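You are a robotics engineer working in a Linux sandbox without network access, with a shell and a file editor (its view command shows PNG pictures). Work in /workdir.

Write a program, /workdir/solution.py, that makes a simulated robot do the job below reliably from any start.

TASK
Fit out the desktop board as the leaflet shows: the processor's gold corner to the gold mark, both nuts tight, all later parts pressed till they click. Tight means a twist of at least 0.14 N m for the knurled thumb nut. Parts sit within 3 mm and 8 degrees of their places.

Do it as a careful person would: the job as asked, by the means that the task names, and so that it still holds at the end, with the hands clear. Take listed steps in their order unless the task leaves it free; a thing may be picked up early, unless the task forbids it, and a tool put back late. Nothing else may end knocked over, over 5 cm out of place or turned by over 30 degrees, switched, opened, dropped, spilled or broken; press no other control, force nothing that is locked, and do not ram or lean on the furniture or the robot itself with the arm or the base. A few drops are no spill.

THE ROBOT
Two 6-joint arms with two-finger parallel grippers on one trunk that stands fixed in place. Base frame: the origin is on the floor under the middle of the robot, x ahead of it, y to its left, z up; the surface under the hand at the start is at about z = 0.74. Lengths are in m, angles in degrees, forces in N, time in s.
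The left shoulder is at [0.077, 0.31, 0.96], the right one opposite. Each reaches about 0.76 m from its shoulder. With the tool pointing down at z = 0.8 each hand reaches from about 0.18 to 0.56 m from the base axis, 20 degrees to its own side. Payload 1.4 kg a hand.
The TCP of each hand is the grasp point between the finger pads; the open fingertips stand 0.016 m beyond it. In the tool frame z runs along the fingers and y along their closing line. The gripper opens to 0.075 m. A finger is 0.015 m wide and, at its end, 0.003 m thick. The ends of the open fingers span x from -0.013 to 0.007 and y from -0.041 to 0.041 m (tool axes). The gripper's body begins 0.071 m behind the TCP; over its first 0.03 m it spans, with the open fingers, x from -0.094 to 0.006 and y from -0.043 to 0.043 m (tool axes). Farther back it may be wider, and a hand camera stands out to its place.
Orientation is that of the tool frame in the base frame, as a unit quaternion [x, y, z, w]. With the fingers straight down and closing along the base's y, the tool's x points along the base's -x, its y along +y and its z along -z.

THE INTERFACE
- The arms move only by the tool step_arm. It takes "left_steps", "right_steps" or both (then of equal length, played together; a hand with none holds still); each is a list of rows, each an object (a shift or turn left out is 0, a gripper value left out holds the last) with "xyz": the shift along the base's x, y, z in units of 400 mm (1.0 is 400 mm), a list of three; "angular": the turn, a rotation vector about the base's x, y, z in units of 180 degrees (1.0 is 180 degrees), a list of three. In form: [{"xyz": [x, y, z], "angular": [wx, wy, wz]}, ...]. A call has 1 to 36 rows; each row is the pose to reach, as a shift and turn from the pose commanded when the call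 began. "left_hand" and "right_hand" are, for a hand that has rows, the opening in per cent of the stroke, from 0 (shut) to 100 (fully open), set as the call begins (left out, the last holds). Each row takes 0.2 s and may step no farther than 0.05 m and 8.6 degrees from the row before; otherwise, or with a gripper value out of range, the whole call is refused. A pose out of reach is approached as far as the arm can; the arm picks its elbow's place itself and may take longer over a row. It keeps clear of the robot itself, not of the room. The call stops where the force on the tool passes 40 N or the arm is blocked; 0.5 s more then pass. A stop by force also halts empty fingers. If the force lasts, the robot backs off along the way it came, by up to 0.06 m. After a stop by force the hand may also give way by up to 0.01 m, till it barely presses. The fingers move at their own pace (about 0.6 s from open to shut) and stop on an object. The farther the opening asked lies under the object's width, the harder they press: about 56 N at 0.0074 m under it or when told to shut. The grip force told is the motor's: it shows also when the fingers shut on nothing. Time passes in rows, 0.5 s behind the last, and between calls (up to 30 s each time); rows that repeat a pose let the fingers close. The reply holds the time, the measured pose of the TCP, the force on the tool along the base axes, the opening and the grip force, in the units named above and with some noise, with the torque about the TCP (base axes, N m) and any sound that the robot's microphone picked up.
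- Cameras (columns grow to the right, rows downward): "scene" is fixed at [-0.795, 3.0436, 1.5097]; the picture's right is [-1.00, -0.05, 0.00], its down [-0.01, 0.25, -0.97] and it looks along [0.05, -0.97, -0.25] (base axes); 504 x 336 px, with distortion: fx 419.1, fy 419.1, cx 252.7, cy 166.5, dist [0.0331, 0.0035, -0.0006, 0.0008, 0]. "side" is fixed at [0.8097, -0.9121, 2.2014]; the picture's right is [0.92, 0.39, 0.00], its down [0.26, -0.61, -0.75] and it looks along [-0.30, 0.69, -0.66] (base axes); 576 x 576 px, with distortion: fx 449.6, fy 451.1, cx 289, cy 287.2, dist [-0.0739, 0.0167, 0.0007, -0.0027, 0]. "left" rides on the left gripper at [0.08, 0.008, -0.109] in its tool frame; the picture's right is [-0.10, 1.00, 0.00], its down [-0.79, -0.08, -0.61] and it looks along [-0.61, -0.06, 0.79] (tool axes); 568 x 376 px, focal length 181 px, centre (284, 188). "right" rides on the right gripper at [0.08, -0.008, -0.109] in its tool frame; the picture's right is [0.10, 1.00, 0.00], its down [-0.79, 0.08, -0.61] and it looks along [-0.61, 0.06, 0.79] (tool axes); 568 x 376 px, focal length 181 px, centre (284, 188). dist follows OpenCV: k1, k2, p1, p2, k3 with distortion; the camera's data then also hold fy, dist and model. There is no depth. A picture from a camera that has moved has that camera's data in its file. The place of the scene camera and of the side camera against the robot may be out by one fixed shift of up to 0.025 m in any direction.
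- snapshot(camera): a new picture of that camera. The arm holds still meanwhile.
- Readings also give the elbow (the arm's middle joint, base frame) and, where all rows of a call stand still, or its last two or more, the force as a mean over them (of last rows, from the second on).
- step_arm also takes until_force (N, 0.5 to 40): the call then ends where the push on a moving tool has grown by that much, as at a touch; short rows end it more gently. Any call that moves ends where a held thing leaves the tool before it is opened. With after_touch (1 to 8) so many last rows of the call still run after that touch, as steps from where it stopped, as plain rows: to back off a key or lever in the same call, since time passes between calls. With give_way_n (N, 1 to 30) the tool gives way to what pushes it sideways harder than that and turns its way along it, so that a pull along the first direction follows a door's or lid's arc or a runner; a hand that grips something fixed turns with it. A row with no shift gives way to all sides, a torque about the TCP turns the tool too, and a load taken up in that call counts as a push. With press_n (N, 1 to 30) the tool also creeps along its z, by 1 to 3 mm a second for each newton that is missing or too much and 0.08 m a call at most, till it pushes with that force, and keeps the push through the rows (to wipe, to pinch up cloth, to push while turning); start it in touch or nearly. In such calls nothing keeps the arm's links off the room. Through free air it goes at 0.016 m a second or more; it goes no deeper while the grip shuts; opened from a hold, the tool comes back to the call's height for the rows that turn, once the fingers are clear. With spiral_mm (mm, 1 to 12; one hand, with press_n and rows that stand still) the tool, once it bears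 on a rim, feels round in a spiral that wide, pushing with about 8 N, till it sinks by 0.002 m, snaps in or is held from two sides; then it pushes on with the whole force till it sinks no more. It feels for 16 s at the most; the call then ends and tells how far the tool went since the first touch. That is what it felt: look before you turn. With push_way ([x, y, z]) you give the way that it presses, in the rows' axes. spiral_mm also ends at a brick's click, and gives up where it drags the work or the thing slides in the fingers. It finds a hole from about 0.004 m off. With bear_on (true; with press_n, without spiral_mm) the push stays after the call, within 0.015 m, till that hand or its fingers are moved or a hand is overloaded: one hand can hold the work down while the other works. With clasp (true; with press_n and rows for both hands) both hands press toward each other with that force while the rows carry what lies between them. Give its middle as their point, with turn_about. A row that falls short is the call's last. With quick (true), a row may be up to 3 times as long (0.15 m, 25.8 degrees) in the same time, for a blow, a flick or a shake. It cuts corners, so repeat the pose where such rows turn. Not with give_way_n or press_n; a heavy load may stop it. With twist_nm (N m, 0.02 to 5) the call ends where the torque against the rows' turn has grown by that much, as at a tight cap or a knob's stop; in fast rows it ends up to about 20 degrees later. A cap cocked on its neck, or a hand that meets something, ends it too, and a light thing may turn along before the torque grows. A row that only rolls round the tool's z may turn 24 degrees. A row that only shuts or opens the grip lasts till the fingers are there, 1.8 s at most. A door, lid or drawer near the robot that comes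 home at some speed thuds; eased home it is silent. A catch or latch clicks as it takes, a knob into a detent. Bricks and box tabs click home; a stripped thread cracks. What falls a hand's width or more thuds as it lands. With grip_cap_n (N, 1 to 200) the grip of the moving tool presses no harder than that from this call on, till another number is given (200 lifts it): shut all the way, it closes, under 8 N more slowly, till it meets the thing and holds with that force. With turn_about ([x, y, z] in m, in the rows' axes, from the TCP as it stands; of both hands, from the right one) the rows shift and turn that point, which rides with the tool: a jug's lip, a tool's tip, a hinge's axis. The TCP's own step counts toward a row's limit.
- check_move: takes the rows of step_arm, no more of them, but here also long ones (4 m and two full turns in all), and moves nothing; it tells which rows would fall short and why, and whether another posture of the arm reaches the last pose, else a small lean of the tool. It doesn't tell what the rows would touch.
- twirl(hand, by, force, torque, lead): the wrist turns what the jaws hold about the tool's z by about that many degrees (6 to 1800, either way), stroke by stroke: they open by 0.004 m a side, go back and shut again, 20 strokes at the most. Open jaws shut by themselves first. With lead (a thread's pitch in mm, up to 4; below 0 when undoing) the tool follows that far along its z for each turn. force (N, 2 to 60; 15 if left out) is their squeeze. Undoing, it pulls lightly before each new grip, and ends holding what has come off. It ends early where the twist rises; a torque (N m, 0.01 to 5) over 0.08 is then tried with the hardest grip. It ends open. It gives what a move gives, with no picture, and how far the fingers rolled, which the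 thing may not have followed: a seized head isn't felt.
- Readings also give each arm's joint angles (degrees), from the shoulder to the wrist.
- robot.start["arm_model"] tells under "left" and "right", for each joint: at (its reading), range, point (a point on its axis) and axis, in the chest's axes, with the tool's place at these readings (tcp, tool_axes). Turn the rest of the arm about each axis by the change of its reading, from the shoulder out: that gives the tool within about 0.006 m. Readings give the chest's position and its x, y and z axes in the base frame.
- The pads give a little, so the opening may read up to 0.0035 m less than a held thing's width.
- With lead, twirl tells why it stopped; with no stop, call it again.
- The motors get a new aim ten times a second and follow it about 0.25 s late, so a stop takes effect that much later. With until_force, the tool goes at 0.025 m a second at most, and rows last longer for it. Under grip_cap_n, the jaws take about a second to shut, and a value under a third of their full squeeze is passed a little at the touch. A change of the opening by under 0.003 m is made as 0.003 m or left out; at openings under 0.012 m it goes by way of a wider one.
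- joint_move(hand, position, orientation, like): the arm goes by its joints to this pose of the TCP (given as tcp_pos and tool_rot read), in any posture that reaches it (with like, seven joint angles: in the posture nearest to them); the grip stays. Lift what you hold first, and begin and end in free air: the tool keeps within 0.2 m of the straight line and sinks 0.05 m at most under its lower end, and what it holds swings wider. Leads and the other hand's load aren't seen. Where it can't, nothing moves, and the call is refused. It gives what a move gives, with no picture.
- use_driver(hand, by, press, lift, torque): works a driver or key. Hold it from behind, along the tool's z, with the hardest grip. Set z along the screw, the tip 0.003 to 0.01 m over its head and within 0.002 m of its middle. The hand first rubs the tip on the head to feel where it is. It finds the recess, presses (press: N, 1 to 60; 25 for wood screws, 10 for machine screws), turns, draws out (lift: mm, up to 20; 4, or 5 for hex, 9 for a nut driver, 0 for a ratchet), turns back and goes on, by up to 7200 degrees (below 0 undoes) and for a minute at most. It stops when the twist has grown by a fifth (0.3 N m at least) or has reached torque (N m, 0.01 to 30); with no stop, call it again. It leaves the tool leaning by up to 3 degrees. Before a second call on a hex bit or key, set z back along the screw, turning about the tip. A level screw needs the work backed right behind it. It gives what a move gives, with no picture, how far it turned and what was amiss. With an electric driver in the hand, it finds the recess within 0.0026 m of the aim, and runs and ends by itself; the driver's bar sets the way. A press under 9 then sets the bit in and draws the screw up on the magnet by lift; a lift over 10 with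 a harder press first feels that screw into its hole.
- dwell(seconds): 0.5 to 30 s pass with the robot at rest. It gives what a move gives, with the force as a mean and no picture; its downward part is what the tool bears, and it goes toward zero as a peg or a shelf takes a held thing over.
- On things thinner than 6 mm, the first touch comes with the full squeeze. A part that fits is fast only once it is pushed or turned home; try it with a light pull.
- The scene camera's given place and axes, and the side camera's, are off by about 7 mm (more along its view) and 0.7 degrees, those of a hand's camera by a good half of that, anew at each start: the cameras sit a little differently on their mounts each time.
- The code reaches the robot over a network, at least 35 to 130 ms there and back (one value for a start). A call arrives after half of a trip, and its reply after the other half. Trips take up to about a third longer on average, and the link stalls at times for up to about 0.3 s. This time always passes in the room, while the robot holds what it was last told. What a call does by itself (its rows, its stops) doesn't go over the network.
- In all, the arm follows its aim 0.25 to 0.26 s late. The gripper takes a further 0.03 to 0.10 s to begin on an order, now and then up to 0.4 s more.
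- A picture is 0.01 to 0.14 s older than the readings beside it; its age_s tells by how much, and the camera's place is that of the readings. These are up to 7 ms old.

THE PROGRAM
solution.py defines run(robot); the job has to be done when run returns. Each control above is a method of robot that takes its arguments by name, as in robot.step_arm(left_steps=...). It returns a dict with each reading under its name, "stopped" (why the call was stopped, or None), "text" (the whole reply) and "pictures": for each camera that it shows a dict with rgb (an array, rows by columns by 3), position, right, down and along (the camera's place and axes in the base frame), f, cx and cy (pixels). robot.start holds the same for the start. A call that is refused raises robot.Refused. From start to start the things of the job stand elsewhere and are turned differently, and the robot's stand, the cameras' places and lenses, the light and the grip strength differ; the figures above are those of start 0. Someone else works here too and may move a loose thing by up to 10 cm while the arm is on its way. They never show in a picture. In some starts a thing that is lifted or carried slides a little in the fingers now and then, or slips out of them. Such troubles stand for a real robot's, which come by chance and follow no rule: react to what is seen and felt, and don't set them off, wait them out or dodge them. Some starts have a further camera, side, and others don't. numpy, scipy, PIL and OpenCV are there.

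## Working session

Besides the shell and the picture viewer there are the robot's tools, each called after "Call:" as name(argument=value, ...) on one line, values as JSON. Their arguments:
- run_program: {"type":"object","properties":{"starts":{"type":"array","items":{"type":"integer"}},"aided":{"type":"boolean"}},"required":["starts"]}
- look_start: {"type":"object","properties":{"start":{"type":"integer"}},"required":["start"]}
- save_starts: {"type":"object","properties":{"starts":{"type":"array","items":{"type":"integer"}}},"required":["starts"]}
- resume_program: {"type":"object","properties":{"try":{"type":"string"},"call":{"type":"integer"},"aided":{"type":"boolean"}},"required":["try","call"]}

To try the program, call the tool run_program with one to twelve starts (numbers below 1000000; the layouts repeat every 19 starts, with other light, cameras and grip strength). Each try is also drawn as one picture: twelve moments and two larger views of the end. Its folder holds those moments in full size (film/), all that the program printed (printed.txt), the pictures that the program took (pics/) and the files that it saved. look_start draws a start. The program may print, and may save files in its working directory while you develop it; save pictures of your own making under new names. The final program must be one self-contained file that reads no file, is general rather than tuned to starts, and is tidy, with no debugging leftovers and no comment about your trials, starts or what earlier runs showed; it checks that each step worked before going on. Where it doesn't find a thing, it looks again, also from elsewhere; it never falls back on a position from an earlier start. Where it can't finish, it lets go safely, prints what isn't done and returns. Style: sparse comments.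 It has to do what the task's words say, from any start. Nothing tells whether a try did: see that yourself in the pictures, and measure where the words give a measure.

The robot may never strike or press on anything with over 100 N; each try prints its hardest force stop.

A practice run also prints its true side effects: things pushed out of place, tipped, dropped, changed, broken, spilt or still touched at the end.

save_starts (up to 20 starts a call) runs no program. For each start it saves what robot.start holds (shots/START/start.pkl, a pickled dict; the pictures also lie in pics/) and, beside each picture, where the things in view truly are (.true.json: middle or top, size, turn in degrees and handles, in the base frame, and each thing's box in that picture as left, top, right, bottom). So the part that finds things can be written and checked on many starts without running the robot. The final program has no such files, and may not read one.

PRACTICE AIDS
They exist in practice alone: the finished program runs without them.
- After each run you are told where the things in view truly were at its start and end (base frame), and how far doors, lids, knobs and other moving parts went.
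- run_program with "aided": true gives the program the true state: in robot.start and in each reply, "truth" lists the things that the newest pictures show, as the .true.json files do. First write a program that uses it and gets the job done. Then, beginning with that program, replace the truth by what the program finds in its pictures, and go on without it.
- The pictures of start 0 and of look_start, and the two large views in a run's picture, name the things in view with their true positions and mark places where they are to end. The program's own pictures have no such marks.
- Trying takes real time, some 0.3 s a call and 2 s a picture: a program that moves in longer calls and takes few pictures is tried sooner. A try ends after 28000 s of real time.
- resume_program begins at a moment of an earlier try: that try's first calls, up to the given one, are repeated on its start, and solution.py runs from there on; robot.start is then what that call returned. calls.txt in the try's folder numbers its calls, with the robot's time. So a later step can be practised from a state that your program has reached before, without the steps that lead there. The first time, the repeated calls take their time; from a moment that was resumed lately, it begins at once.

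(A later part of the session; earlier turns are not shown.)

```bash
cd /workdir; cat src/k_grasp.py src/l_plan.py
```

```text
# ---------------------------------------------------------------- ways to hold a part

ANCHOR = np.array([-1, 0, 12]) * MM
WIDEST = 0.0695


def finger_face():
    """Points of a finger's inner face as x, setback and z. The pad's come first, then a guard around it."""
    pad = [(x, 0, z) for z in np.arange(13.6, -9, -2) for x in np.arange(4.5, -8, -2.4)]
    guard = [(x, 1.3, z) for z in np.arange(17, -13, -5) for x in (8, 0.88 * z - 23)] + [(x, 1.3, 17) for x in (-4, 0, 4)]
    guard += [(x, 1.3 - 0.05 * (z + 12), z) for z in np.arange(-12, -60, -9) for x in np.linspace(7, 0.88 * z - 22, 5)]
    return np.array(pad + guard) * MM, len(pad)


def anchors(low, high, narrow):
    """Places for the fingertip on a face: along its middle lines, at its corners and along its long edges."""
    insets = np.array([-1, 1.5, 4, 7, 12]) * MM
    middle, half = (low + high) / 2, (high - low) / 2
    steps = [[s * (h - inset) for inset in insets if inset < h - MM for s in (1, -1)] * (not thin)
             for h, thin in zip(half, narrow)]
    places = [(0, 0)] + [(u, 0) for u in steps[0]] + [(0, v) for v in steps[1]]
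    places += [(u, v) for u in steps[0][2:8] for v in steps[1][2:8] if abs(half[0] - abs(u) - half[1] + abs(v)) < MM]
    for k in (0, 1):
        if half[k] > 0.025:
            places += [(along, across)[::1 - 2 * k] for along in half[k] * np.array([-0.6, 0.6]) for across in steps[1 - k][2::]]
    return middle + np.array(places)


class Grasps:
    """Poses of a part in the tool frame, each with the fingers' distance and a cost."""

    def __init__(self, G, width, cost):
        self.G, self.width, self.cost = G, width, cost

    def __getitem__(self, index):
        return Grasps(self.G[index], self.width[index], self.cost[index])

    def __len__(self):
        return len(self.cost)


def grasps_of(kind):
    corners = kind.body[0].corners
    low, high = corners.min(0), corners.max(0)
    round_about = np.argmax(abs(kind.body[0].normals[-1])) if len(corners) > 16 else None
    found = []
    for axis in np.flatnonzero(high - low < WIDEST):
        across = [(axis + 1) % 3, (axis + 2) % 3]
        narrow = [round_about not in (None, axis, k) for k in across]
        places = np.tile((low + high) / 2, (len(anchors(low[across], high[across], narrow)), 1))
        places[:, across] = anchors(low[across], high[across], narrow)
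        square = np.roll(np.eye(3), axis - 1, 0) @ ry(np.arange(0, 360, 5) * DEG)
        square = np.vstack([square, square @ rz(np.pi)])
        for about, skew in [(0, 0)] + [s[1:] for s in kind.skews if s[0] == axis]:
            R = turn(about, skew * DEG) @ (square[square[:, 2, 2] < -0.2] if skew else square)
            tools = pose(R[:, None], places - (R @ ANCHOR)[:, None]).reshape(-1, 4, 4)
            found.append(close_on(kind, tools, 1.2 * bool(skew)))
    return Grasps(*[np.concatenate(a) for a in zip(*found)])


def close_on(kind, tools, extra):
    """Shuts the fingers from poses in the part's frame, and keeps the grasps that hold."""
    face, pads = finger_face()
    origins, way = np.float32(apply(tools, face * (1, 0, 1))), np.float32(tools[:, :3, 1])
    sides = np.full((2,) + origins.shape[:2], -1, np.float32)
    for solid in kind.body:
        slope = (way @ np.float32(solid.normals.T) + np.float32(1e-7)).T[..., None]
        crossings = np.moveaxis(np.float32(solid.offsets) - origins @ np.float32(solid.normals.T), -1, 0) / slope
        ends = np.where(slope > 0, crossings, 1).min(0), np.where(slope < 0, -crossings, 1).min(0)
        np.maximum(sides, np.array(ends) - np.float32(face[:, 1]), out=sides, where=ends[0] + ends[1] > 0)
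    stops = sides.max(2)
    touch = (sides[..., :pads] > stops[..., None] - 0.001) & (stops[..., None] > -1)
    count, width = touch.sum(2), stops.sum(0)
    spots = touch @ face[:pads] / np.maximum(count, 1)[..., None]
    slant = (norm(spots[0] - spots[1]) - 0.002) / np.maximum(width, MM)
    G = inv(shifted(tools, way * (stops[0] - stops[1])[:, None] / 2))
    depth = np.minimum(0.0146 - face[:pads, 2], np.minimum(0.009 - face[:pads, 0], face[:pads, 0] + 0.012))
    hold = np.minimum((touch * depth).max(2).min(0), 0.007)
    keep = (count.min(0) >= 4) & (hold > 0.0025) & (slant < 0.5) & (width < WIDEST)
    G, width, spots = G[keep], width[keep], spots.mean(0)[keep]
    lever = norm((apply(G, kind.model.middle) - spots) * (1, 0, 1))
    cost = extra + 10 / count.min(0)[keep] + ((0.007 - hold[keep]) / 0.003) ** 2 + lever / 0.04 + 2 * np.maximum(slant[keep], 0)
    outline = np.vstack([kind.model.corners[::1 + len(kind.model.corners) // 60], kind.skin.points[::12]])
    keep = hand_distance(apply(G, outline), width[:, None])[1].min(1) > 0.004
    return G[keep], width[keep], cost[keep]


# ---------------------------------------------------------------- planning

PICKING, HANDING, LETTING_GO = 0.008, 0.012, 0.005
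STAND_OFF, HAND_OVER = 0.05, 2.5


def meeting_poses(side):
    """Poses of the giving hand in the air between the two arms."""
    draw = np.random.default_rng(0).uniform
    q = draw((-65, 0, -45, -70, -70, -110), (-20, 60, 50, 75, 70, 110), (120000, 6)) * DEG * (SIDE[side], 1, 1, 1, 1, 1)
    T = fk(side, q)
    return T[(abs(T[:, :3, 3] - (0.38, 0, 0.95)) < (0.09, 0.09, 0.08)).all(1) & (T[:, 2, 2] < 0.35)][:5000]


MEETINGS = {side: meeting_poses(side) for side in SIDE}


def lack(value, enough):
    return np.maximum(1 - value / enough, 0) ** 2


def rate_stations(cal, side, grasps, poses, terrain, slack, loose=None):
    """For each grasp the cost of holding the part at the best of some poses, and which pose that is."""
    cost = np.full((len(poses), len(grasps)), np.inf)
    upward = poses[:, 2, :3] @ grasps.G[:, 1:3, :3].transpose(1, 2, 0)
    at, held = np.nonzero((upward[1] < 0.05) & (abs(upward[0]) < 0.55))
    tools = poses[at] @ inv(grasps.G[held])
    room = cal.reach(side, tools)[1]
    ok = np.flatnonzero(room > 0.5 * DEG)
    fingers = opened(FINGER_BALLS, grasps.width[held[ok]] + slack)
    free = terrain.clearance(shifted(tools[ok], 0.0007 * Z), fingers[:, :40]) >= 0
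    ok, fingers = ok[free], fingers[free]
    near = terrain.clearance(shifted(tools[ok], 0.003 * Z), fingers)
    far = np.minimum(terrain.clearance(tools[ok], BODY_BALLS),
                     terrain.clearance(tools[ok], opened(SLIDER_BALLS, grasps.width[held[ok]] + slack)))
    total = 2 * lack(room[ok], 9 * DEG) + 1.5 * lack(near, 0.005) + 2 * lack(far, 0.016) + 0.6 * (1 + tools[ok, 2, 2])
    if loose is not None:
        total += 8 * lack(np.minimum(loose.clearance(tools[ok], fingers), loose.clearance(tools[ok], BODY_BALLS) - 0.006), 0.013)
    cost[at[ok], held[ok]] = np.where((near > 0) & (far > 0.003), total, np.inf)
    return cost.min(0), cost.argmin(0)


def hands_apart(first, second):
    """The least distance between two hands that hold one part, with a discount on that of their bodies."""
    gaps = []
    for one, other in ((first, second), (second, first)):
        M = np.float32(one.G @ inv(other.G))
        balls = [opened(FINGER_BALLS[:12], other.width), opened(FINGER_BALLS[::3], other.width + HANDING),
                 opened(FINGER_BALLS[1::3], other.width + HANDING), opened(SLIDER_BALLS[::3], other.width + HANDING)]
        width = np.float32(one.width)[:, None]
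        fingers, body = hand_distance(apply(M, np.float32(np.concatenate(balls, 1)[..., :3])), width, HANDING)
        bodies = np.minimum(*hand_distance(apply(M, np.float32(BODY_BALLS[::2, :3])), width, HANDING)) - BODY_BALLS[::2, 3]
        gaps += [fingers.min(1), body.min(1) / 2.5, bodies.min(1) / 2.5]
    return np.min(gaps, 0)


def rate_pairs(first, second):
    facing = (first.G[:, 2, :3] * second.G[:, 2, :3]).sum(1)
    cost, ok = np.full(len(facing), np.inf), np.flatnonzero(facing < 0.55)
    if len(ok):
        gap = hands_apart(first[ok], second[ok])
        cost[ok] = np.where(gap > 0.0022, HAND_OVER + 6 * lack(gap, 0.007) + 2 * np.maximum(facing[ok], 0), np.inf)
    return cost


def varied(cost, most):
    """Some of the cheaper choices, not all alike."""
    noisy = cost - 0.7 * np.random.default_rng(0).gumbel(size=len(cost))
    chosen = np.union1d(np.argsort(noisy)[:most], np.argsort(cost)[:most // 10])
    return chosen[np.isfinite(cost[chosen])]


class Step:
    """A grasp of one arm and what comes next: the seat, or the meeting at which the other arm takes over."""

    def __init__(self, side, grasp, cost, meeting=None, taker=None):
        self.side, self.grasp, self.cost, self.meeting, self.taker = side, grasp, cost, meeting, taker


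class Planner:
    """Finds the grasps by which a part gets to its seat: one, or two or three with hand-overs in the air."""

    def __init__(self, cal, grasps, seats, terrain):
        self.cal, self.grasps, self.seats, self.terrain = cal, grasps, seats, terrain
        self.ends = {side: self.rate_seating(side, grasps)[0] + grasps.cost for side in SIDE}
        self.relays = {}

    def rate_seating(self, side, grasps):
        return rate_stations(self.cal, side, grasps, self.seats, self.terrain, LETTING_GO)

    def takers(self, side, relayed):
        """Grasps with the cost of all that follows them: the seating, or else one more hand-over."""
        if not relayed:
            chosen = varied(self.ends[side], 250)
            return self.grasps[chosen], self.ends[side][chosen]
        if side not in self.relays:
            middle, last = varied(self.grasps.cost, 300), varied(self.ends[OTHER[side]], 70)
            i, j = np.indices((len(middle), len(last))).reshape(2, -1)
            cost = rate_pairs(self.grasps[middle[i]], self.grasps[last[j]]) + self.ends[OTHER[side]][last[j]]
            cost = cost.reshape(len(middle), -1).min(1, initial=np.inf) + self.grasps.cost[middle] + 1
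            self.relays[side] = self.grasps[middle], cost
        return self.relays[side]

    def meeting(self, side, given, taken):
        """The cost of the best pose in the air for a hand-over, and the giver's pose there."""
        givers = MEETINGS[side]
        takers = givers @ (given.G[0] @ inv(taken.G[0]))
        qa, qb = self.cal.reach(side, givers), self.cal.reach(OTHER[side], takers)
        backed = self.cal.reach(OTHER[side], takers @ pose(p=-STAND_OFF * Z))[1]
        room = np.min([qa[1], qb[1], backed], 0)
        cost = 2 * lack(room, 35 * DEG) + 0.3 * (2 + givers[:, 2, 2] + takers[:, 2, 2]) + abs(givers[:, 2, 3] - 0.9) * 3
        ok = np.argsort(np.where(room > 7 * DEG, cost, np.inf))[:min(120, (room > 7 * DEG).sum())]
        links = link_balls(side, qa[0][ok]), link_balls(OTHER[side], qb[0][ok])
        gaps = [norm(links[0][:, :, None] - links[1][:, None]).min((1, 2)) - 2 * LINK_RADIUS]
        for tools, balls in ((givers[ok], links[1]), (takers[ok], links[0])):
            gaps += [np.minimum(*hand_distance(apply(inv(tools), balls), 0.075)).min(1) - LINK_RADIUS,
                     self.terrain.clearance(shifted(tools, -0.01 * Z), hand_balls(0.075))]
        ok = ok[np.min(gaps, 0) > 0.02]
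        return (cost[ok[0]], givers[ok[0]]) if len(ok) else (np.inf, None)

    def best(self, starts):
        """The best first step. starts: for each arm the grasps it can begin with, their costs, and those of seating."""
        best = Step(None, None, np.inf)
        for side, (grasps, cost, seating) in starts.items():
            k = np.argmin(cost + seating)
            if cost[k] + seating[k] < best.cost:
                best = Step(side, grasps[[k]], cost[k] + seating[k])
        for relayed in (False, True):
            for side, (grasps, cost, _) in starts.items():
                if cost.min() + (HAND_OVER + 1.5) * (1 + relayed) < best.cost:
                    chosen = varied(cost, 250)
                    best = self.handing(side, grasps[chosen], cost[chosen], *self.takers(OTHER[side], relayed), best)
        return best

    def handing(self, side, givers, before, takers, after, best):
        total = (before[:, None] + after).ravel()
        order = np.argsort(total)[:np.isfinite(total).sum()]
        for first in range(0, len(order), 2500):
            batch = order[first:first + 2500]
            if total[batch[0]] + HAND_OVER + 1 > best.cost:
                break
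            i, j = np.divmod(batch, len(after))
            cost = total[batch] + rate_pairs(givers[i], takers[j])
            for k in np.argsort(cost)[:6]:
                if cost[k] + 0.6 < best.cost:
                    extra, meeting = self.meeting(side, givers[i[[k]]], takers[j[[k]]])
                    if cost[k] + extra < best.cost:
                        best = Step(side, givers[i[[k]]], cost[k] + extra, meeting, takers[j[[k]]])
        return best
```

```bash
cd /workdir; cat src/m_hand.py
```

```text
# ---------------------------------------------------------------- moving a hand

class Stuck(Exception):
    """A step can't be finished."""


class Slipped(Exception):
    """A part has left the fingers."""

    def __init__(self, hand):
        super().__init__()
        self.hand = hand


class Hand(Arm):
    """An arm with its gripper, camera and load, in true terms."""

    RUN = DEG * np.array([1.2, 2.5, 2.2, 2.2, 2, 2])
    SIGNS = np.array(list(itertools.product((1, -1), repeat=6)))
    ROOM = 0.018

    def __init__(self, robot, side, cal):
        super().__init__(robot, side)
        self.cal, self.part, self.grasp = cal, None, None
        self.droop, self.runs, self.cast = np.zeros(6), 0, np.ones(3)
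        self.parking = ik(side, pose(pointing(35 * SIDE[side] * DEG), (0.27, 0.45 * SIDE[side], 0.98)))[0]

    @property
    def tool(self):
        return self.cal.tool(self.side, self.q, self.lag)

    def tools(self, path):
        """Roughly the tool's poses along a path of readings."""
        error = self.cal.error(self.side, path[len(path) // 2])
        return shifted(fk(self.side, path + error), self.cal.base(self.side))

    @property
    def load(self):
        """The pose of the held part."""
        return self.tool @ self.grasp.G[0]

    def balls(self, opening=None):
        balls = hand_balls(self.opening if opening is None else opening)
        if self.part is None:
            return balls
        return np.vstack([balls, np.pad(apply(self.grasp.G[0], self.part.kind.hull), ((0, 0), (0, 1)))])

    def room(self, path, terrain, opening=None, berth=0):
        """The distance from things and, less a berth, from the other arm, along a path of readings."""
        tools, balls, other = self.tools(path), self.balls(opening), self.other
        links = np.pad(link_balls(self.side, path), ((0, 0), (0, 0), (0, 1)), constant_values=LINK_RADIUS)
        own = np.concatenate([np.dstack([apply(tools, balls[::3, :3]), np.tile(balls[::3, 3], (len(path), 1))]), links], 1)
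        gaps = np.minimum(np.minimum(*hand_distance(apply(inv(other.tool), own[..., :3]), other.opening)),
                          norm(own[..., None, :3] - link_balls(other.side, other.q)).min(-1) - LINK_RADIUS)
        if other.part is not None:
            gaps = np.minimum(gaps, norm(own[..., None, :3] - apply(other.tool, other.balls()[-60::3, :3])).min(-1))
        mast = norm(own[..., :2]) - own[..., 3] - 0.09
        return np.min([terrain.headroom(tools, balls), (gaps - own[..., 3]).min(1) - berth, mast.min(1)], 0)

    def play(self, path, opening=None, **options):
        reply = super().play(path, opening, **options)
        if self.part is not None and opening is None and (self.opening < 0.0004 or 'left the' in (reply['stopped'] or '')):
            raise Slipped(self)
        return reply

    def drive(self, aims, **options):
        path = [self.aim]
        for aim in np.clip(aims, LOW - 1.5 * DEG, HIGH + 1.5 * DEG):
            path += self.ramp(path[-1], aim)
        return self.play(path[1:], **options)

    def ahead(self, path):
        """The aims that lead the joints along a path against their friction."""
        sag, band = friction(self.side, path[0])
        pull, aims = np.clip((self.aim - self.q - self.droop - sag) / band, -1, 1), []
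        for before, q in zip(path, path[1:]):
            pull = np.where(abs(q - before) < 0.02 * DEG, pull, np.sign(q - before))
            aims.append(self.aim_for(q, pull))
        return aims

    def aim_for(self, q, pull=0):
        sag, band = friction(self.side, q)
        return q + self.droop + sag + pull * band

    def line(self, start, end, step):
        """Readings along the straight way between two poses."""
        change = difference(end, start)
        shares = np.linspace(0, 1, 2 + int(max(norm(change[:3]) / step, norm(change[3:]) / (5 * DEG))))
        poses = np.array([moved(start, change * share) for share in shares])
        path = self.cal.reach(self.side, poses)[0]
        fixes = [self.cal.readings(self.side, poses[k]) - path[k] for k in (0, -1)]
        return path + fixes[0] + np.outer(shares, fixes[1] - fixes[0])

    def glide(self, T, step=0.008, **options):
        path = self.line(self.tool, T, step)
        path[0] = self.q
        return self.drive(self.ahead(path), **options)

    def way_up(self, q, terrain, opening):
        """Readings from q upward to where the hand is well clear of everything."""
        start = self.tools(q[None])[0]
        for lean in (0, 0.5, 1.5):
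            inward = (shoulder(self.side) - start[:3, 3]) * (1, 1, 0)
            path, reach = self.cal.reach(self.side, shifted(start, np.outer(np.arange(12) * 0.015, Z + lean * inward)))
            path += q - path[0]
            clear = terrain.headroom(self.tools(path), self.balls(opening)) > self.ROOM + 0.002
            if clear.any() and (reach[1:clear.argmax() + 1] > 0).all():
                return path[:clear.argmax() + 1]
        return path[:3]

    def route(self, start, goal, terrain, opening):
        """Readings from start to goal that keep clear, by way of others if need be."""
        def free(a, b):
            path = np.linspace(a, b, 3 + int(abs(b - a) @ (0.55, 0.55, 0.4, 0.25, 0.25, 0.15) / 0.02))
            return self.room(path, terrain, opening).min() > needed

        needed = min(self.ROOM, self.room(np.array([start, goal]), terrain, opening).min() - 0.002)
        if free(start, goal):
            return [start, goal]
        chance = np.random.default_rng(0)
        rise = DEG * np.array([0, -22, 8, 0, 0, 0])
        for size in np.linspace(0.2, 3, 70):
            shake = chance.normal(size=(2, 6)) * DEG * (8, 5, 8, 10, 10, 15) * size
            ends = [start + (goal - start) * share for share in np.sort(chance.uniform(-0.1, 1.1, 2))]
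            vias = np.clip(ends + rise * min(size, 1.3) + shake, np.maximum(LOW, -115 * DEG) + 8 * DEG, HIGH - 8 * DEG)
            if self.room(vias, terrain, opening).min() > needed and free(start, vias[0]) and free(vias[1], goal) and free(*vias):
                return [start, *vias, goal]
        raise Stuck('the %s arm finds no free way' % self.side)

    def travel(self, goal, terrain, opening=None):
        """Goes to a pose, or to joint readings, over everything on the way."""
        goal = goal if goal.ndim == 1 else self.cal.readings(self.side, goal)
        widest, self.droop, self.runs = max(self.opening, opening or 0), np.zeros(6), 0
        up, down = self.way_up(self.q, terrain, self.opening), self.way_up(goal, terrain, widest)[::-1]
        across = self.route(up[-1], down[0], terrain, widest)
        aims = self.ahead([*up, *across[1:], *down[1:]])
        if opening is not None and len(up) > 1:
            self.drive(aims[:len(up) - 1], rest=0)
            aims = aims[len(up) - 1:]
        if self.drive(aims, opening=opening, rest=5)['stopped']:
            raise Stuck('the %s arm met something on its way' % self.side)

    def park(self, terrain):
        if abs(self.q - self.parking).max() > 8 * DEG:
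            self.travel(self.parking, terrain)

    def run_in(self, T, terrain, way=-Z, length=0.0):
        """Comes to a pose along a way. Each joint takes a run at it, since short moves stick. Tells the readings aimed at."""
        path = self.line(shifted(T, -way * length), T, 0.004)
        moving = abs(path[-1] - path[0]) > 1 * DEG
        path[:, ~moving] = path[-1, ~moving]
        trend = self.cal.readings(self.side, T) - self.cal.readings(self.side, shifted(T, -way * max(length, 0.01)))
        signs = self.SIGNS[((self.SIGNS * trend > 0) | ~(moving | (np.arange(6) == 1) & (way[2] < -0.9))).all(1)]
        runs = signs * np.maximum(self.RUN - abs(path[-1] - path[0]), 0.3 * self.RUN)
        tools = self.tools((path[0] - runs[:, None] * np.array([0.3, 0.6, 1])[:, None]).reshape(-1, 6))
        room = terrain.clearance(tools, self.balls()).reshape(len(runs), 3)
        back = tools[2::3, :3, 3] - T[:3, 3]
        cost = norm(np.cross(back, way)) + 0.5 * back @ way - 4 * np.minimum(room - (0.002, 0.004, 0.006), 0).sum(1)
        best = np.argmin(cost + (path[0, 2] - runs[:, 2] < LOW[2]))
        path += self.cal.readings(self.side, T, signs[best]) - path[-1]
        start = path[0] - runs[best]
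        path = [*np.linspace(start, path[0], 5)[1:], *path[1:][:100 * bool(length)]]
        self.drive(self.ahead([self.q, start - runs[best] * 0.2]) * 2 + [self.aim_for(q, signs[best]) for q in path], rest=3)
        note('run', self.side, path[-1], self.q, signs[best], self.aim, self.part and self.part.kind.name)
        self.runs += 1
        self.droop = self.droop + np.clip(path[-1] - self.q, -1.5 * DEG, 1.5 * DEG) / min(self.runs + 1, 4)

    def bearing(self, force, point, q):
        """The aim with which the arm, at the readings q, bears on a point with a force."""
        return self.aim_for(q) + jacobian(self.side, q, point)[:3].T @ force / STIFFNESS

    def push(self, force, point, q):
        """Presses down. What goes beyond the joints' lawful lag is left to the robot's own pressing."""
        lag = abs(self.bearing(-Z, point, q) - self.aim_for(q)).max()
        own = min(force, 10 * DEG / lag)
        self.drive(np.linspace(self.aim, self.bearing(-own * Z, point, q), 4)[1:])
        if own < force:
            self.play([self.aim] * 6, press_n=min(force + 3, 30), push_way=[0, 0, -1])

    def press(self, point, q, clicks):
        """Presses harder and harder till there has been a click."""
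        for force in (16, 22, 28):
            if self.clicks == clicks:
                self.push(force, point, q)
                note('push', force, self.peak, self.clicks - clicks)

    def shove(self, force, point, q):
        """A short push, for a force that the joints aren't allowed to keep up."""
        self.push(20, point, q)
        self.drive([self.bearing(-force * Z, point, q)], rest=0)
        note('shove', force, self.peak)

    def relax(self, point):
        """Takes the force off but for a light touch."""
        self.drive(np.linspace(self.aim, self.bearing(-3 * Z, point, self.q), 4)[1:])

    def sink(self, height, point):
        """Lowers a point with the shoulder alone, which leaves the other joints as they are."""
        shoulder_only = np.eye(6)[1]
        goal = self.q - shoulder_only * height / jacobian(self.side, self.q, point)[2, 1]
        self.drive([self.aim_for(q, shoulder_only) for q in np.linspace(self.q, goal, 4)[1:]])
        return goal

    def grip(self, opening, **options):
        self.play([self.aim], opening=opening, **options)

    def look(self):
        view, other = self.picture(), self.other
        view.other = other.tool, other.opening, link_balls(other.side, other.q)
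        self.frame(view)
        return view

    def frame(self, view):
        """Places a picture's camera by the present calibration, and masks what it shows of the arms."""
        view.doubt = self.cal.predict(view)
        if view.board is not None:
            view.camera = self.cal.board @ inv(view.board)
            view.tool = view.camera @ inv(self.cal.mount(self.side))
        tool, opening, links = view.other
        view.hand = [(fingers(view.opening), view.tool), (fingers(opening), tool)]
        corners = 0.04 * np.array(list(itertools.product((-1, 1), repeat=3)))
        bodies = bodies_of([(palm(opening), tool), (CAMERA_CASE, tool)]) + [centre + corners for centre in links]
        bodies = [body for body in bodies if apply(inv(view.camera), body)[:, 2].min() > 0]
        view.blocked = outline_mask(view.camera, bodies + bodies_of([(palm(view.opening), view.tool)]), 3)
        balance(view, self.cast, self.cal.board)
        self.cast = view.gain
```

```bash
cd /workdir; cat src/n_look.py
```

```text
# ---------------------------------------------------------------- looking

def about(T, point, covariance):
    """The covariance of a pose from one about a point, both in the outer axes."""
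    A = carry(T[:3, 3] - point)
    return A @ covariance @ A.T


def lying_doubt(part, T, across, up, tilt, yaw):
    return about(T, apply(T, part.model.middle), spread(np.array([across, across, up]), np.array([tilt, tilt, yaw])))


class Lookout:
    """Both hands as carriers of cameras."""

    def __init__(self, robot):
        self.cal = Calibration({side: nominal_mount(side) for side in SIDE})
        self.hands = {side: Hand(robot, side, self.cal) for side in SIDE}
        for side, hand in self.hands.items():
            hand.other = self.hands[OTHER[side]]
        self.steps, self.scene, self.watching = leaflet(), None, False
        self.kinds = [kind for step in self.steps for kind in step]

    def go(self, hand, T, terrain, opening=None):
        self.watching = False
        hand.other.park(terrain)
        hand.travel(T, terrain, opening)

    def sight_fingers(self, view):
        """Tells the calibration where the camera sits, from the fingers in its picture."""
        camera, blocked = view.camera, view.blocked
        view.camera, view.blocked = self.cal.mount(view.side), blocked | (np.arange(HEIGHT) >= 232)[:, None]
        fit = Fit(fingers(view.opening), np.eye(4), spread(8, 0.8), [view],
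                  rounds=(1, 1) if self.cal.fingers[view.side] else (3, 2, 1, 1))
        if fit.share > 0.6:
            noise = np.linalg.inv(fit.information + np.linalg.inv(spread(30, 5))) + spread(0.2, 0.2)
            self.cal.add_fingers(view.side, inv(view.camera) @ fit.T, np.linalg.inv(noise))
            self.cal.solve()
        view.camera, view.blocked = camera, blocked

    def sight_board(self, hand):
        """Takes a picture for the calibration and for finding things."""
        view, cal = hand.look(), self.cal
        self.sight_fingers(view)
        hand.frame(view)
        if cal.sightings[hand.side]:
            fit = Fit(BOARD, cal.board, 4 * view.doubt, [view], view.hand, (2, 1, 1))
        else:
            fit = max((Fit(BOARD, cal.board, view.doubt, [view], view.hand, (3, 2, 2, 1, 1), T)
                       for T in search_board(view)[:2] + [cal.board]), key=lambda f: f.share)
        note('sight', hand.side, fit.share, fit.count)
        if fit.share > 0.55 and fit.count > 60:
            cal.add_board(view, fit)
            view.board = inv(view.camera) @ fit.T
            cal.solve(3)
        return view

    def board_in(self, hand, view):
        """The board's pose as this picture shows it."""
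        scene = self.scene
        held = [(h.part.model, h.load) for h in self.hands.values() if h.part is not None]
        fit = Fit(BOARD, scene.board, 4 * view.doubt + spread(0.5, 0.1), [view], view.hand + held + scene.things(), (2, 1, 1))
        note('board', fit.share, fit.count, difference(fit.T, scene.board))
        return fit

    def look(self, hand):
        """A picture taken in free air, which also serves the calibration."""
        view = hand.look()
        fit = self.board_in(hand, view)
        if fit.share > 0.6 and fit.count > 150:
            self.cal.add_board(view, fit)
            self.cal.solve(1)
            hand.frame(view)
        return view

    def viewpoints(self, hand, terrain, target, distance):
        """Free poses of the tool that show a place, each with its readings and the cost of its distance and posture."""
        radial, mount = np.arctan2(*(target - shoulder(hand.side))[1::-1]), self.cal.mount(hand.side)
        yaw, tilt, roll, right, down, far = np.random.default_rng(0).uniform(
            (-50 * DEG, -20 * DEG, -108 * DEG, -0.8, -0.75, 0), (50 * DEG, 70 * DEG, 108 * DEG, 0.8, -0.2, 1), (12000, 6)).T
        R, far = pointing(radial + yaw, tilt, roll), 1 + 1.3 * far ** 2
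        sight = (R @ mount[:3, :3] @ np.c_[right, down, 1 + 0 * far][..., None])[..., 0]
        sight /= norm(sight)[:, None]
        T = pose(R, target - sight * (distance * far)[:, None] - R @ mount[:3, 3])
        q, room = self.cal.reach(hand.side, T)
        cost = 2 * (far - 1) + 0.6 * right ** 2 + 2 * (down + 0.3) ** 2 + 0.1 * norm(q - hand.q) + 0.1 * abs(roll)
        ok = np.flatnonzero(room > 6 * DEG)
        ok = ok[terrain.headroom(T[ok], hand.balls(0.075)[::2]) > hand.ROOM + 0.001]
        return T[ok], q[ok], cost[ok], sight[ok]

    def viewpoint(self, hand, terrain, target, distance, unlike=None):
        """The cost and the tool's pose for a steep, free view of a place, which may have to be unlike another camera's."""
        T, _, cost, sight = self.viewpoints(hand, terrain, target, distance)
        ray = target - sight[:, None] * np.linspace(0.03, distance, 25)[:, None]
        cost = cost + 4 * (1 + sight[:, 2]) + 3 * (terrain.distance(ray).min(1) < 0.003)
        if unlike is not None:
            cost += 3 * lack(norm(target - sight * distance - unlike[:3, 3]), distance)
        return (cost.min(), T[cost.argmin()]) if len(cost) else (np.inf, None)

    def crossing_view(self, holder, tool, terrain):
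        """The other tool's pose for a view of the held part that adds the most to the holder's own, if there is one."""
        hand, kind, load = holder.other, holder.part.kind, tool @ holder.grasp.G[0]
        target = apply(load, kind.model.middle)
        T, q, cost, sight = self.viewpoints(hand, terrain, target, 0.13 + 0.5 * kind.radius)
        own = target - (tool @ self.cal.mount(holder.side))[:3, 3]
        cost = cost / 2 - np.log(1.01 - (sight @ own / norm(own)) ** 2) + 2 * lack(-sight[:, 2], 0.5)
        ok = np.argsort(cost)
        ok = ok[hand.room(q[ok], terrain, 0.075, 0.022) > hand.ROOM][:600] if len(ok) else ok
        marks, normals = apply(load, kind.skin.points[::7]), kind.skin.normals[::7] @ load[:3, :3].T
        back = (T[ok] @ self.cal.mount(hand.side))[:, None, :3, 3] - marks
        ray = marks[:, None] + back[:, :, None] * np.geomspace(0.02, 0.9, 14)[:, None]
        free = np.minimum(*hand_distance(apply(inv(tool), ray), holder.opening)).min(2) > 0
        free &= (ray[..., 2] > terrain.height(ray)).all(2)
        facing = np.maximum((back * normals).sum(2), 0)
        cost = cost[ok] - 1.5 * np.log((facing * free).sum(1) / facing.sum(1) + 0.01)
        return T[ok[cost.argmin()]] if len(ok) else None

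    def table_places(self, side):
        return apply(self.cal.board, np.array([(0.12, 0.2, 0), (0.1, 0.37, 0), (-0.16, 0.33, 0), (-0.17, 0.1, 0)]) * (1, SIDE[side], 1))

    def survey(self):
        cal, views = self.cal, []
        overhead = Terrain([], 0.83)
        self.hands['left'].drive([self.hands['left'].parking])
        for side in ('right', 'left'):
            hand, s = self.hands[side], SIDE[side]
            hand.travel(pose(pointing(-15 * s * DEG, 25 * DEG), (0.44, 0.09 * s - 0.05, 0.95)), overhead)
            views.append(self.sight_board(hand))
            for yaw, tilt, roll, (x, y, z) in ((45, 10, -50, (-0.07, 0.07, 0.9)), (10, 45, 20, (0.05, 0.09, 0.9)),
                                               (30, 15, 80, (-0.08, 0.1, 0.91))):
                T = pose(pointing(-s * yaw * DEG, tilt * DEG, -s * roll * DEG), cal.board[:3, 3] * (1, 1, 0) + (x, s * y, z))
                while cal.reach(side, T)[1] < 6 * DEG:
                    T = shifted(T, 0.03 * (shoulder(side) - T[:3, 3]) * (1, 1, 0))
                hand.travel(T, overhead)
                views.append(self.sight_board(hand))
            if len(cal.sightings[side]) < 2:
                raise Stuck('the board was not found')
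            terrain = Terrain([(Model([box((170, 400), 640, (0, 300), WHITE)]), cal.board)], 0.825)
            for place in self.table_places(side):
                hand.travel(self.viewpoint(hand, terrain, place, 0.22)[1], terrain)
                views.append(self.sight_board(hand))
            hand.park(terrain)
        for view in views:
            self.hands[view.side].frame(view)
        self.scene = Scene(cal.board, self.kinds, views)
        self.take_stock(views)

    def take_stock(self, views):
        """Finds all loose parts anew, with closer looks at what is in doubt or was out of sight."""
        scene, visited = self.scene, [np.zeros(3)]
        loose = [part for part in scene.parts if part.state == 'loose']
        for rounds in range(3):
            scene.find(loose, views)
            places = [part.middle for part in loose if part.T is not None and part.trust < 0.45]
            if any(part.trust < 0.3 for part in loose):
                places += scene.unexplained(views)
            before = len(views)
            note('stock', ' '.join('%s(%d,%d)%.2f' % (p.kind.name[:6], *p.middle[:2] * 1e3, p.trust) if p.T is not None else p.kind.name + '?' for p in loose))
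            for place in sorted(places, key=lambda p: p[1])[:10 * (rounds < 2)]:
                if norm(np.array(visited) - place).min() > 0.045:
                    visited.append(place)
                    views = views + self.glance(place, 0.16)
            if len(views) == before:
                break

    def glance(self, place, distance, unlike=None):
        """A picture of a place from close by, with the free hand that sees it best, as a list of one or none."""
        terrain = self.scene.terrain()
        (_, T), hand = min(((self.viewpoint(hand, terrain, place, distance, unlike), hand) for hand in self.hands.values()
                            if hand.part is None), key=lambda o: o[0][0] + norm(place - shoulder(o[1].side)))
        if T is None:
            return []
        self.go(hand, T, terrain, 0.075)
        return [self.look(hand)]

    def examine(self, part, views):
        """Sets the part's pose from close pictures. Tells whether it is there."""
        scene, kind = self.scene, part.kind
        if part.state != 'loose':
            doubt = lying_doubt(part, part.T, *((3, 0.7, 0.5, 2) if part.state == 'home' else (3, 2, 5, 5)))
            fits = [(scene.measure(part, part.T, doubt, views), 1)]
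        else:
            found = scene.search(kind, views, part.middle, 0.006 + 0.15 * kind.radius, scene.hider([part]), 4)
            poses = [(scene.settle(kind, T), share) for T, _, share in found if share > max(0.15, found[0][2] - 0.25)]
            fits = [(scene.measure(part, T, lying_doubt(part, T, 3, 0.7, 1.5, 6), views), share) for T, share in poses]
        fits.sort(key=lambda f: -f[0].share - 0.5 * f[1])
        note('examine', kind.name, [(f.share, f.count, share) for f, share in fits], fits and fits[0][0].T, view=views[-1], show=[(part.model, f.T) for f, _ in fits])
        if not fits or fits[0][0].share < 0.45:
            return False
        part.T = fits[0][0].T
        return True

    def locate(self, part):
        """Sets the part's pose from close by. Where it isn't found, the search goes wider and wider."""
        scene, views, wider = self.scene, [], 0
        for tries in range(9):
            if part.T is not None:
                place, distance = part.middle, 0.125 + 0.7 * part.kind.radius
                close = self.glance(place, distance)
                scene.review(close, part)
                if close and self.examine(part, close):
                    return
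                again = self.glance(place, distance, close[0].camera if close else None)
                if again and self.examine(part, again):
                    return
                views += close + again
                if part.state == 'home' and tries == 0:
                    pad = scene.pads[part.home[0]][1]
                    views += [view for x in (-0.08, 0.08) for view in self.glance(apply(pad, x * X), 0.24)]
                    scene.find_pad(part.home[0], views, scene.grounds(views))
                    note('pad', difference(scene.pads[part.home[0]][1], pad))
                else:
                    part.lose(place)
            elif wider == 0 and part.last is not None:
                wider, views = 1, views + self.glance(part.last, 0.26)
            elif wider == 1:
                wider = 2
                for shift in 0.08 * np.array([X, Y, -X, -Y]):
                    views += self.glance(part.last + shift, 0.2)
            else:
                self.take_stock([view for side in SIDE for place in self.table_places(side) for view in self.glance(place, 0.22)])
                views, wider = [], wider + 2
                if wider > 6:
                    break
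            if part.T is None and views:
                scene.find([p for p in scene.parts if p.T is None], views)
                note('refind', part.T)
        raise Stuck('the %s was not found' % part.kind.name)

    def in_hand(self, hand, views, around):
        """Measures how the hand holds its part. The first view is its own."""
        tool, fits = views[0].tool, []
        axes = np.kron(np.eye(2), tool[:3, :3])
        for size, rounds in ((len(views), (2, 1, 1)[-1 - len(views):]), (5, (3, 2, 1, 1))):
            doubt = axes @ spread(np.array([1.2 * size, 0.4, size]), np.array([0.5, max(1.5, 2 * size - 3), 0.5])) @ axes.T
            T = tool @ hand.prior
            fits.append(Fit(hand.part.model, T, about(T, apply(tool, ANCHOR), doubt), views, lambda v: v.hand + around, rounds))
            if fits[0].share > 0.65:
                break
        fit = max(fits, key=lambda f: f.share + 0.1 * (f is fits[0]))
        for view in views: note('in hand', [(f.share, f.count) for f in fits], difference(inv(tool) @ fit.T, hand.prior), view=view, show=[(hand.part.model, fit.T)])
        hand.grasp.G[0] = inv(tool) @ fit.T
        if fit is not fits[0] and fit.share > 0.6:
            hand.prior = hand.grasp.G[0].copy()
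        return fit

    def watch(self, holder, tool, terrain):
        """Sets the free hand where its camera shows the held part from another side."""
        hand, T = holder.other, self.crossing_view(holder, tool, terrain)
        note('watch', T)
        self.watching = T is not None
        if self.watching:
            hand.travel(T, terrain, 0.075)

    def side_views(self, hand, board):
        """The watching hand's picture, if there is one, placed to agree with this pose of the board."""
        if not self.watching:
            return []
        view = hand.other.look()
        fit = self.board_in(hand.other, view)
        shift = board @ inv(fit.T)
        view.camera, view.hand[0] = shift @ view.camera, (view.hand[0][0], shift @ view.tool)
        return [view] * bool(fit.share > 0.5 and fit.count > 80)

    def sight_seat(self, hand, free=False):
        """Measures the held part and the board together. Tells the board's pose."""
        view, scene = self.look(hand) if free else hand.look(), self.scene
        fit = self.board_in(hand, view)
        board = fit.T if fit.share > 0.5 else scene.board
        seated = [(p.model, board @ inv(scene.board) @ p.T) for p in scene.parts if p.state == 'seated']
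        self.in_hand(hand, [view] + self.side_views(hand, board), [(BOARD, board)] + seated)
        return board
```

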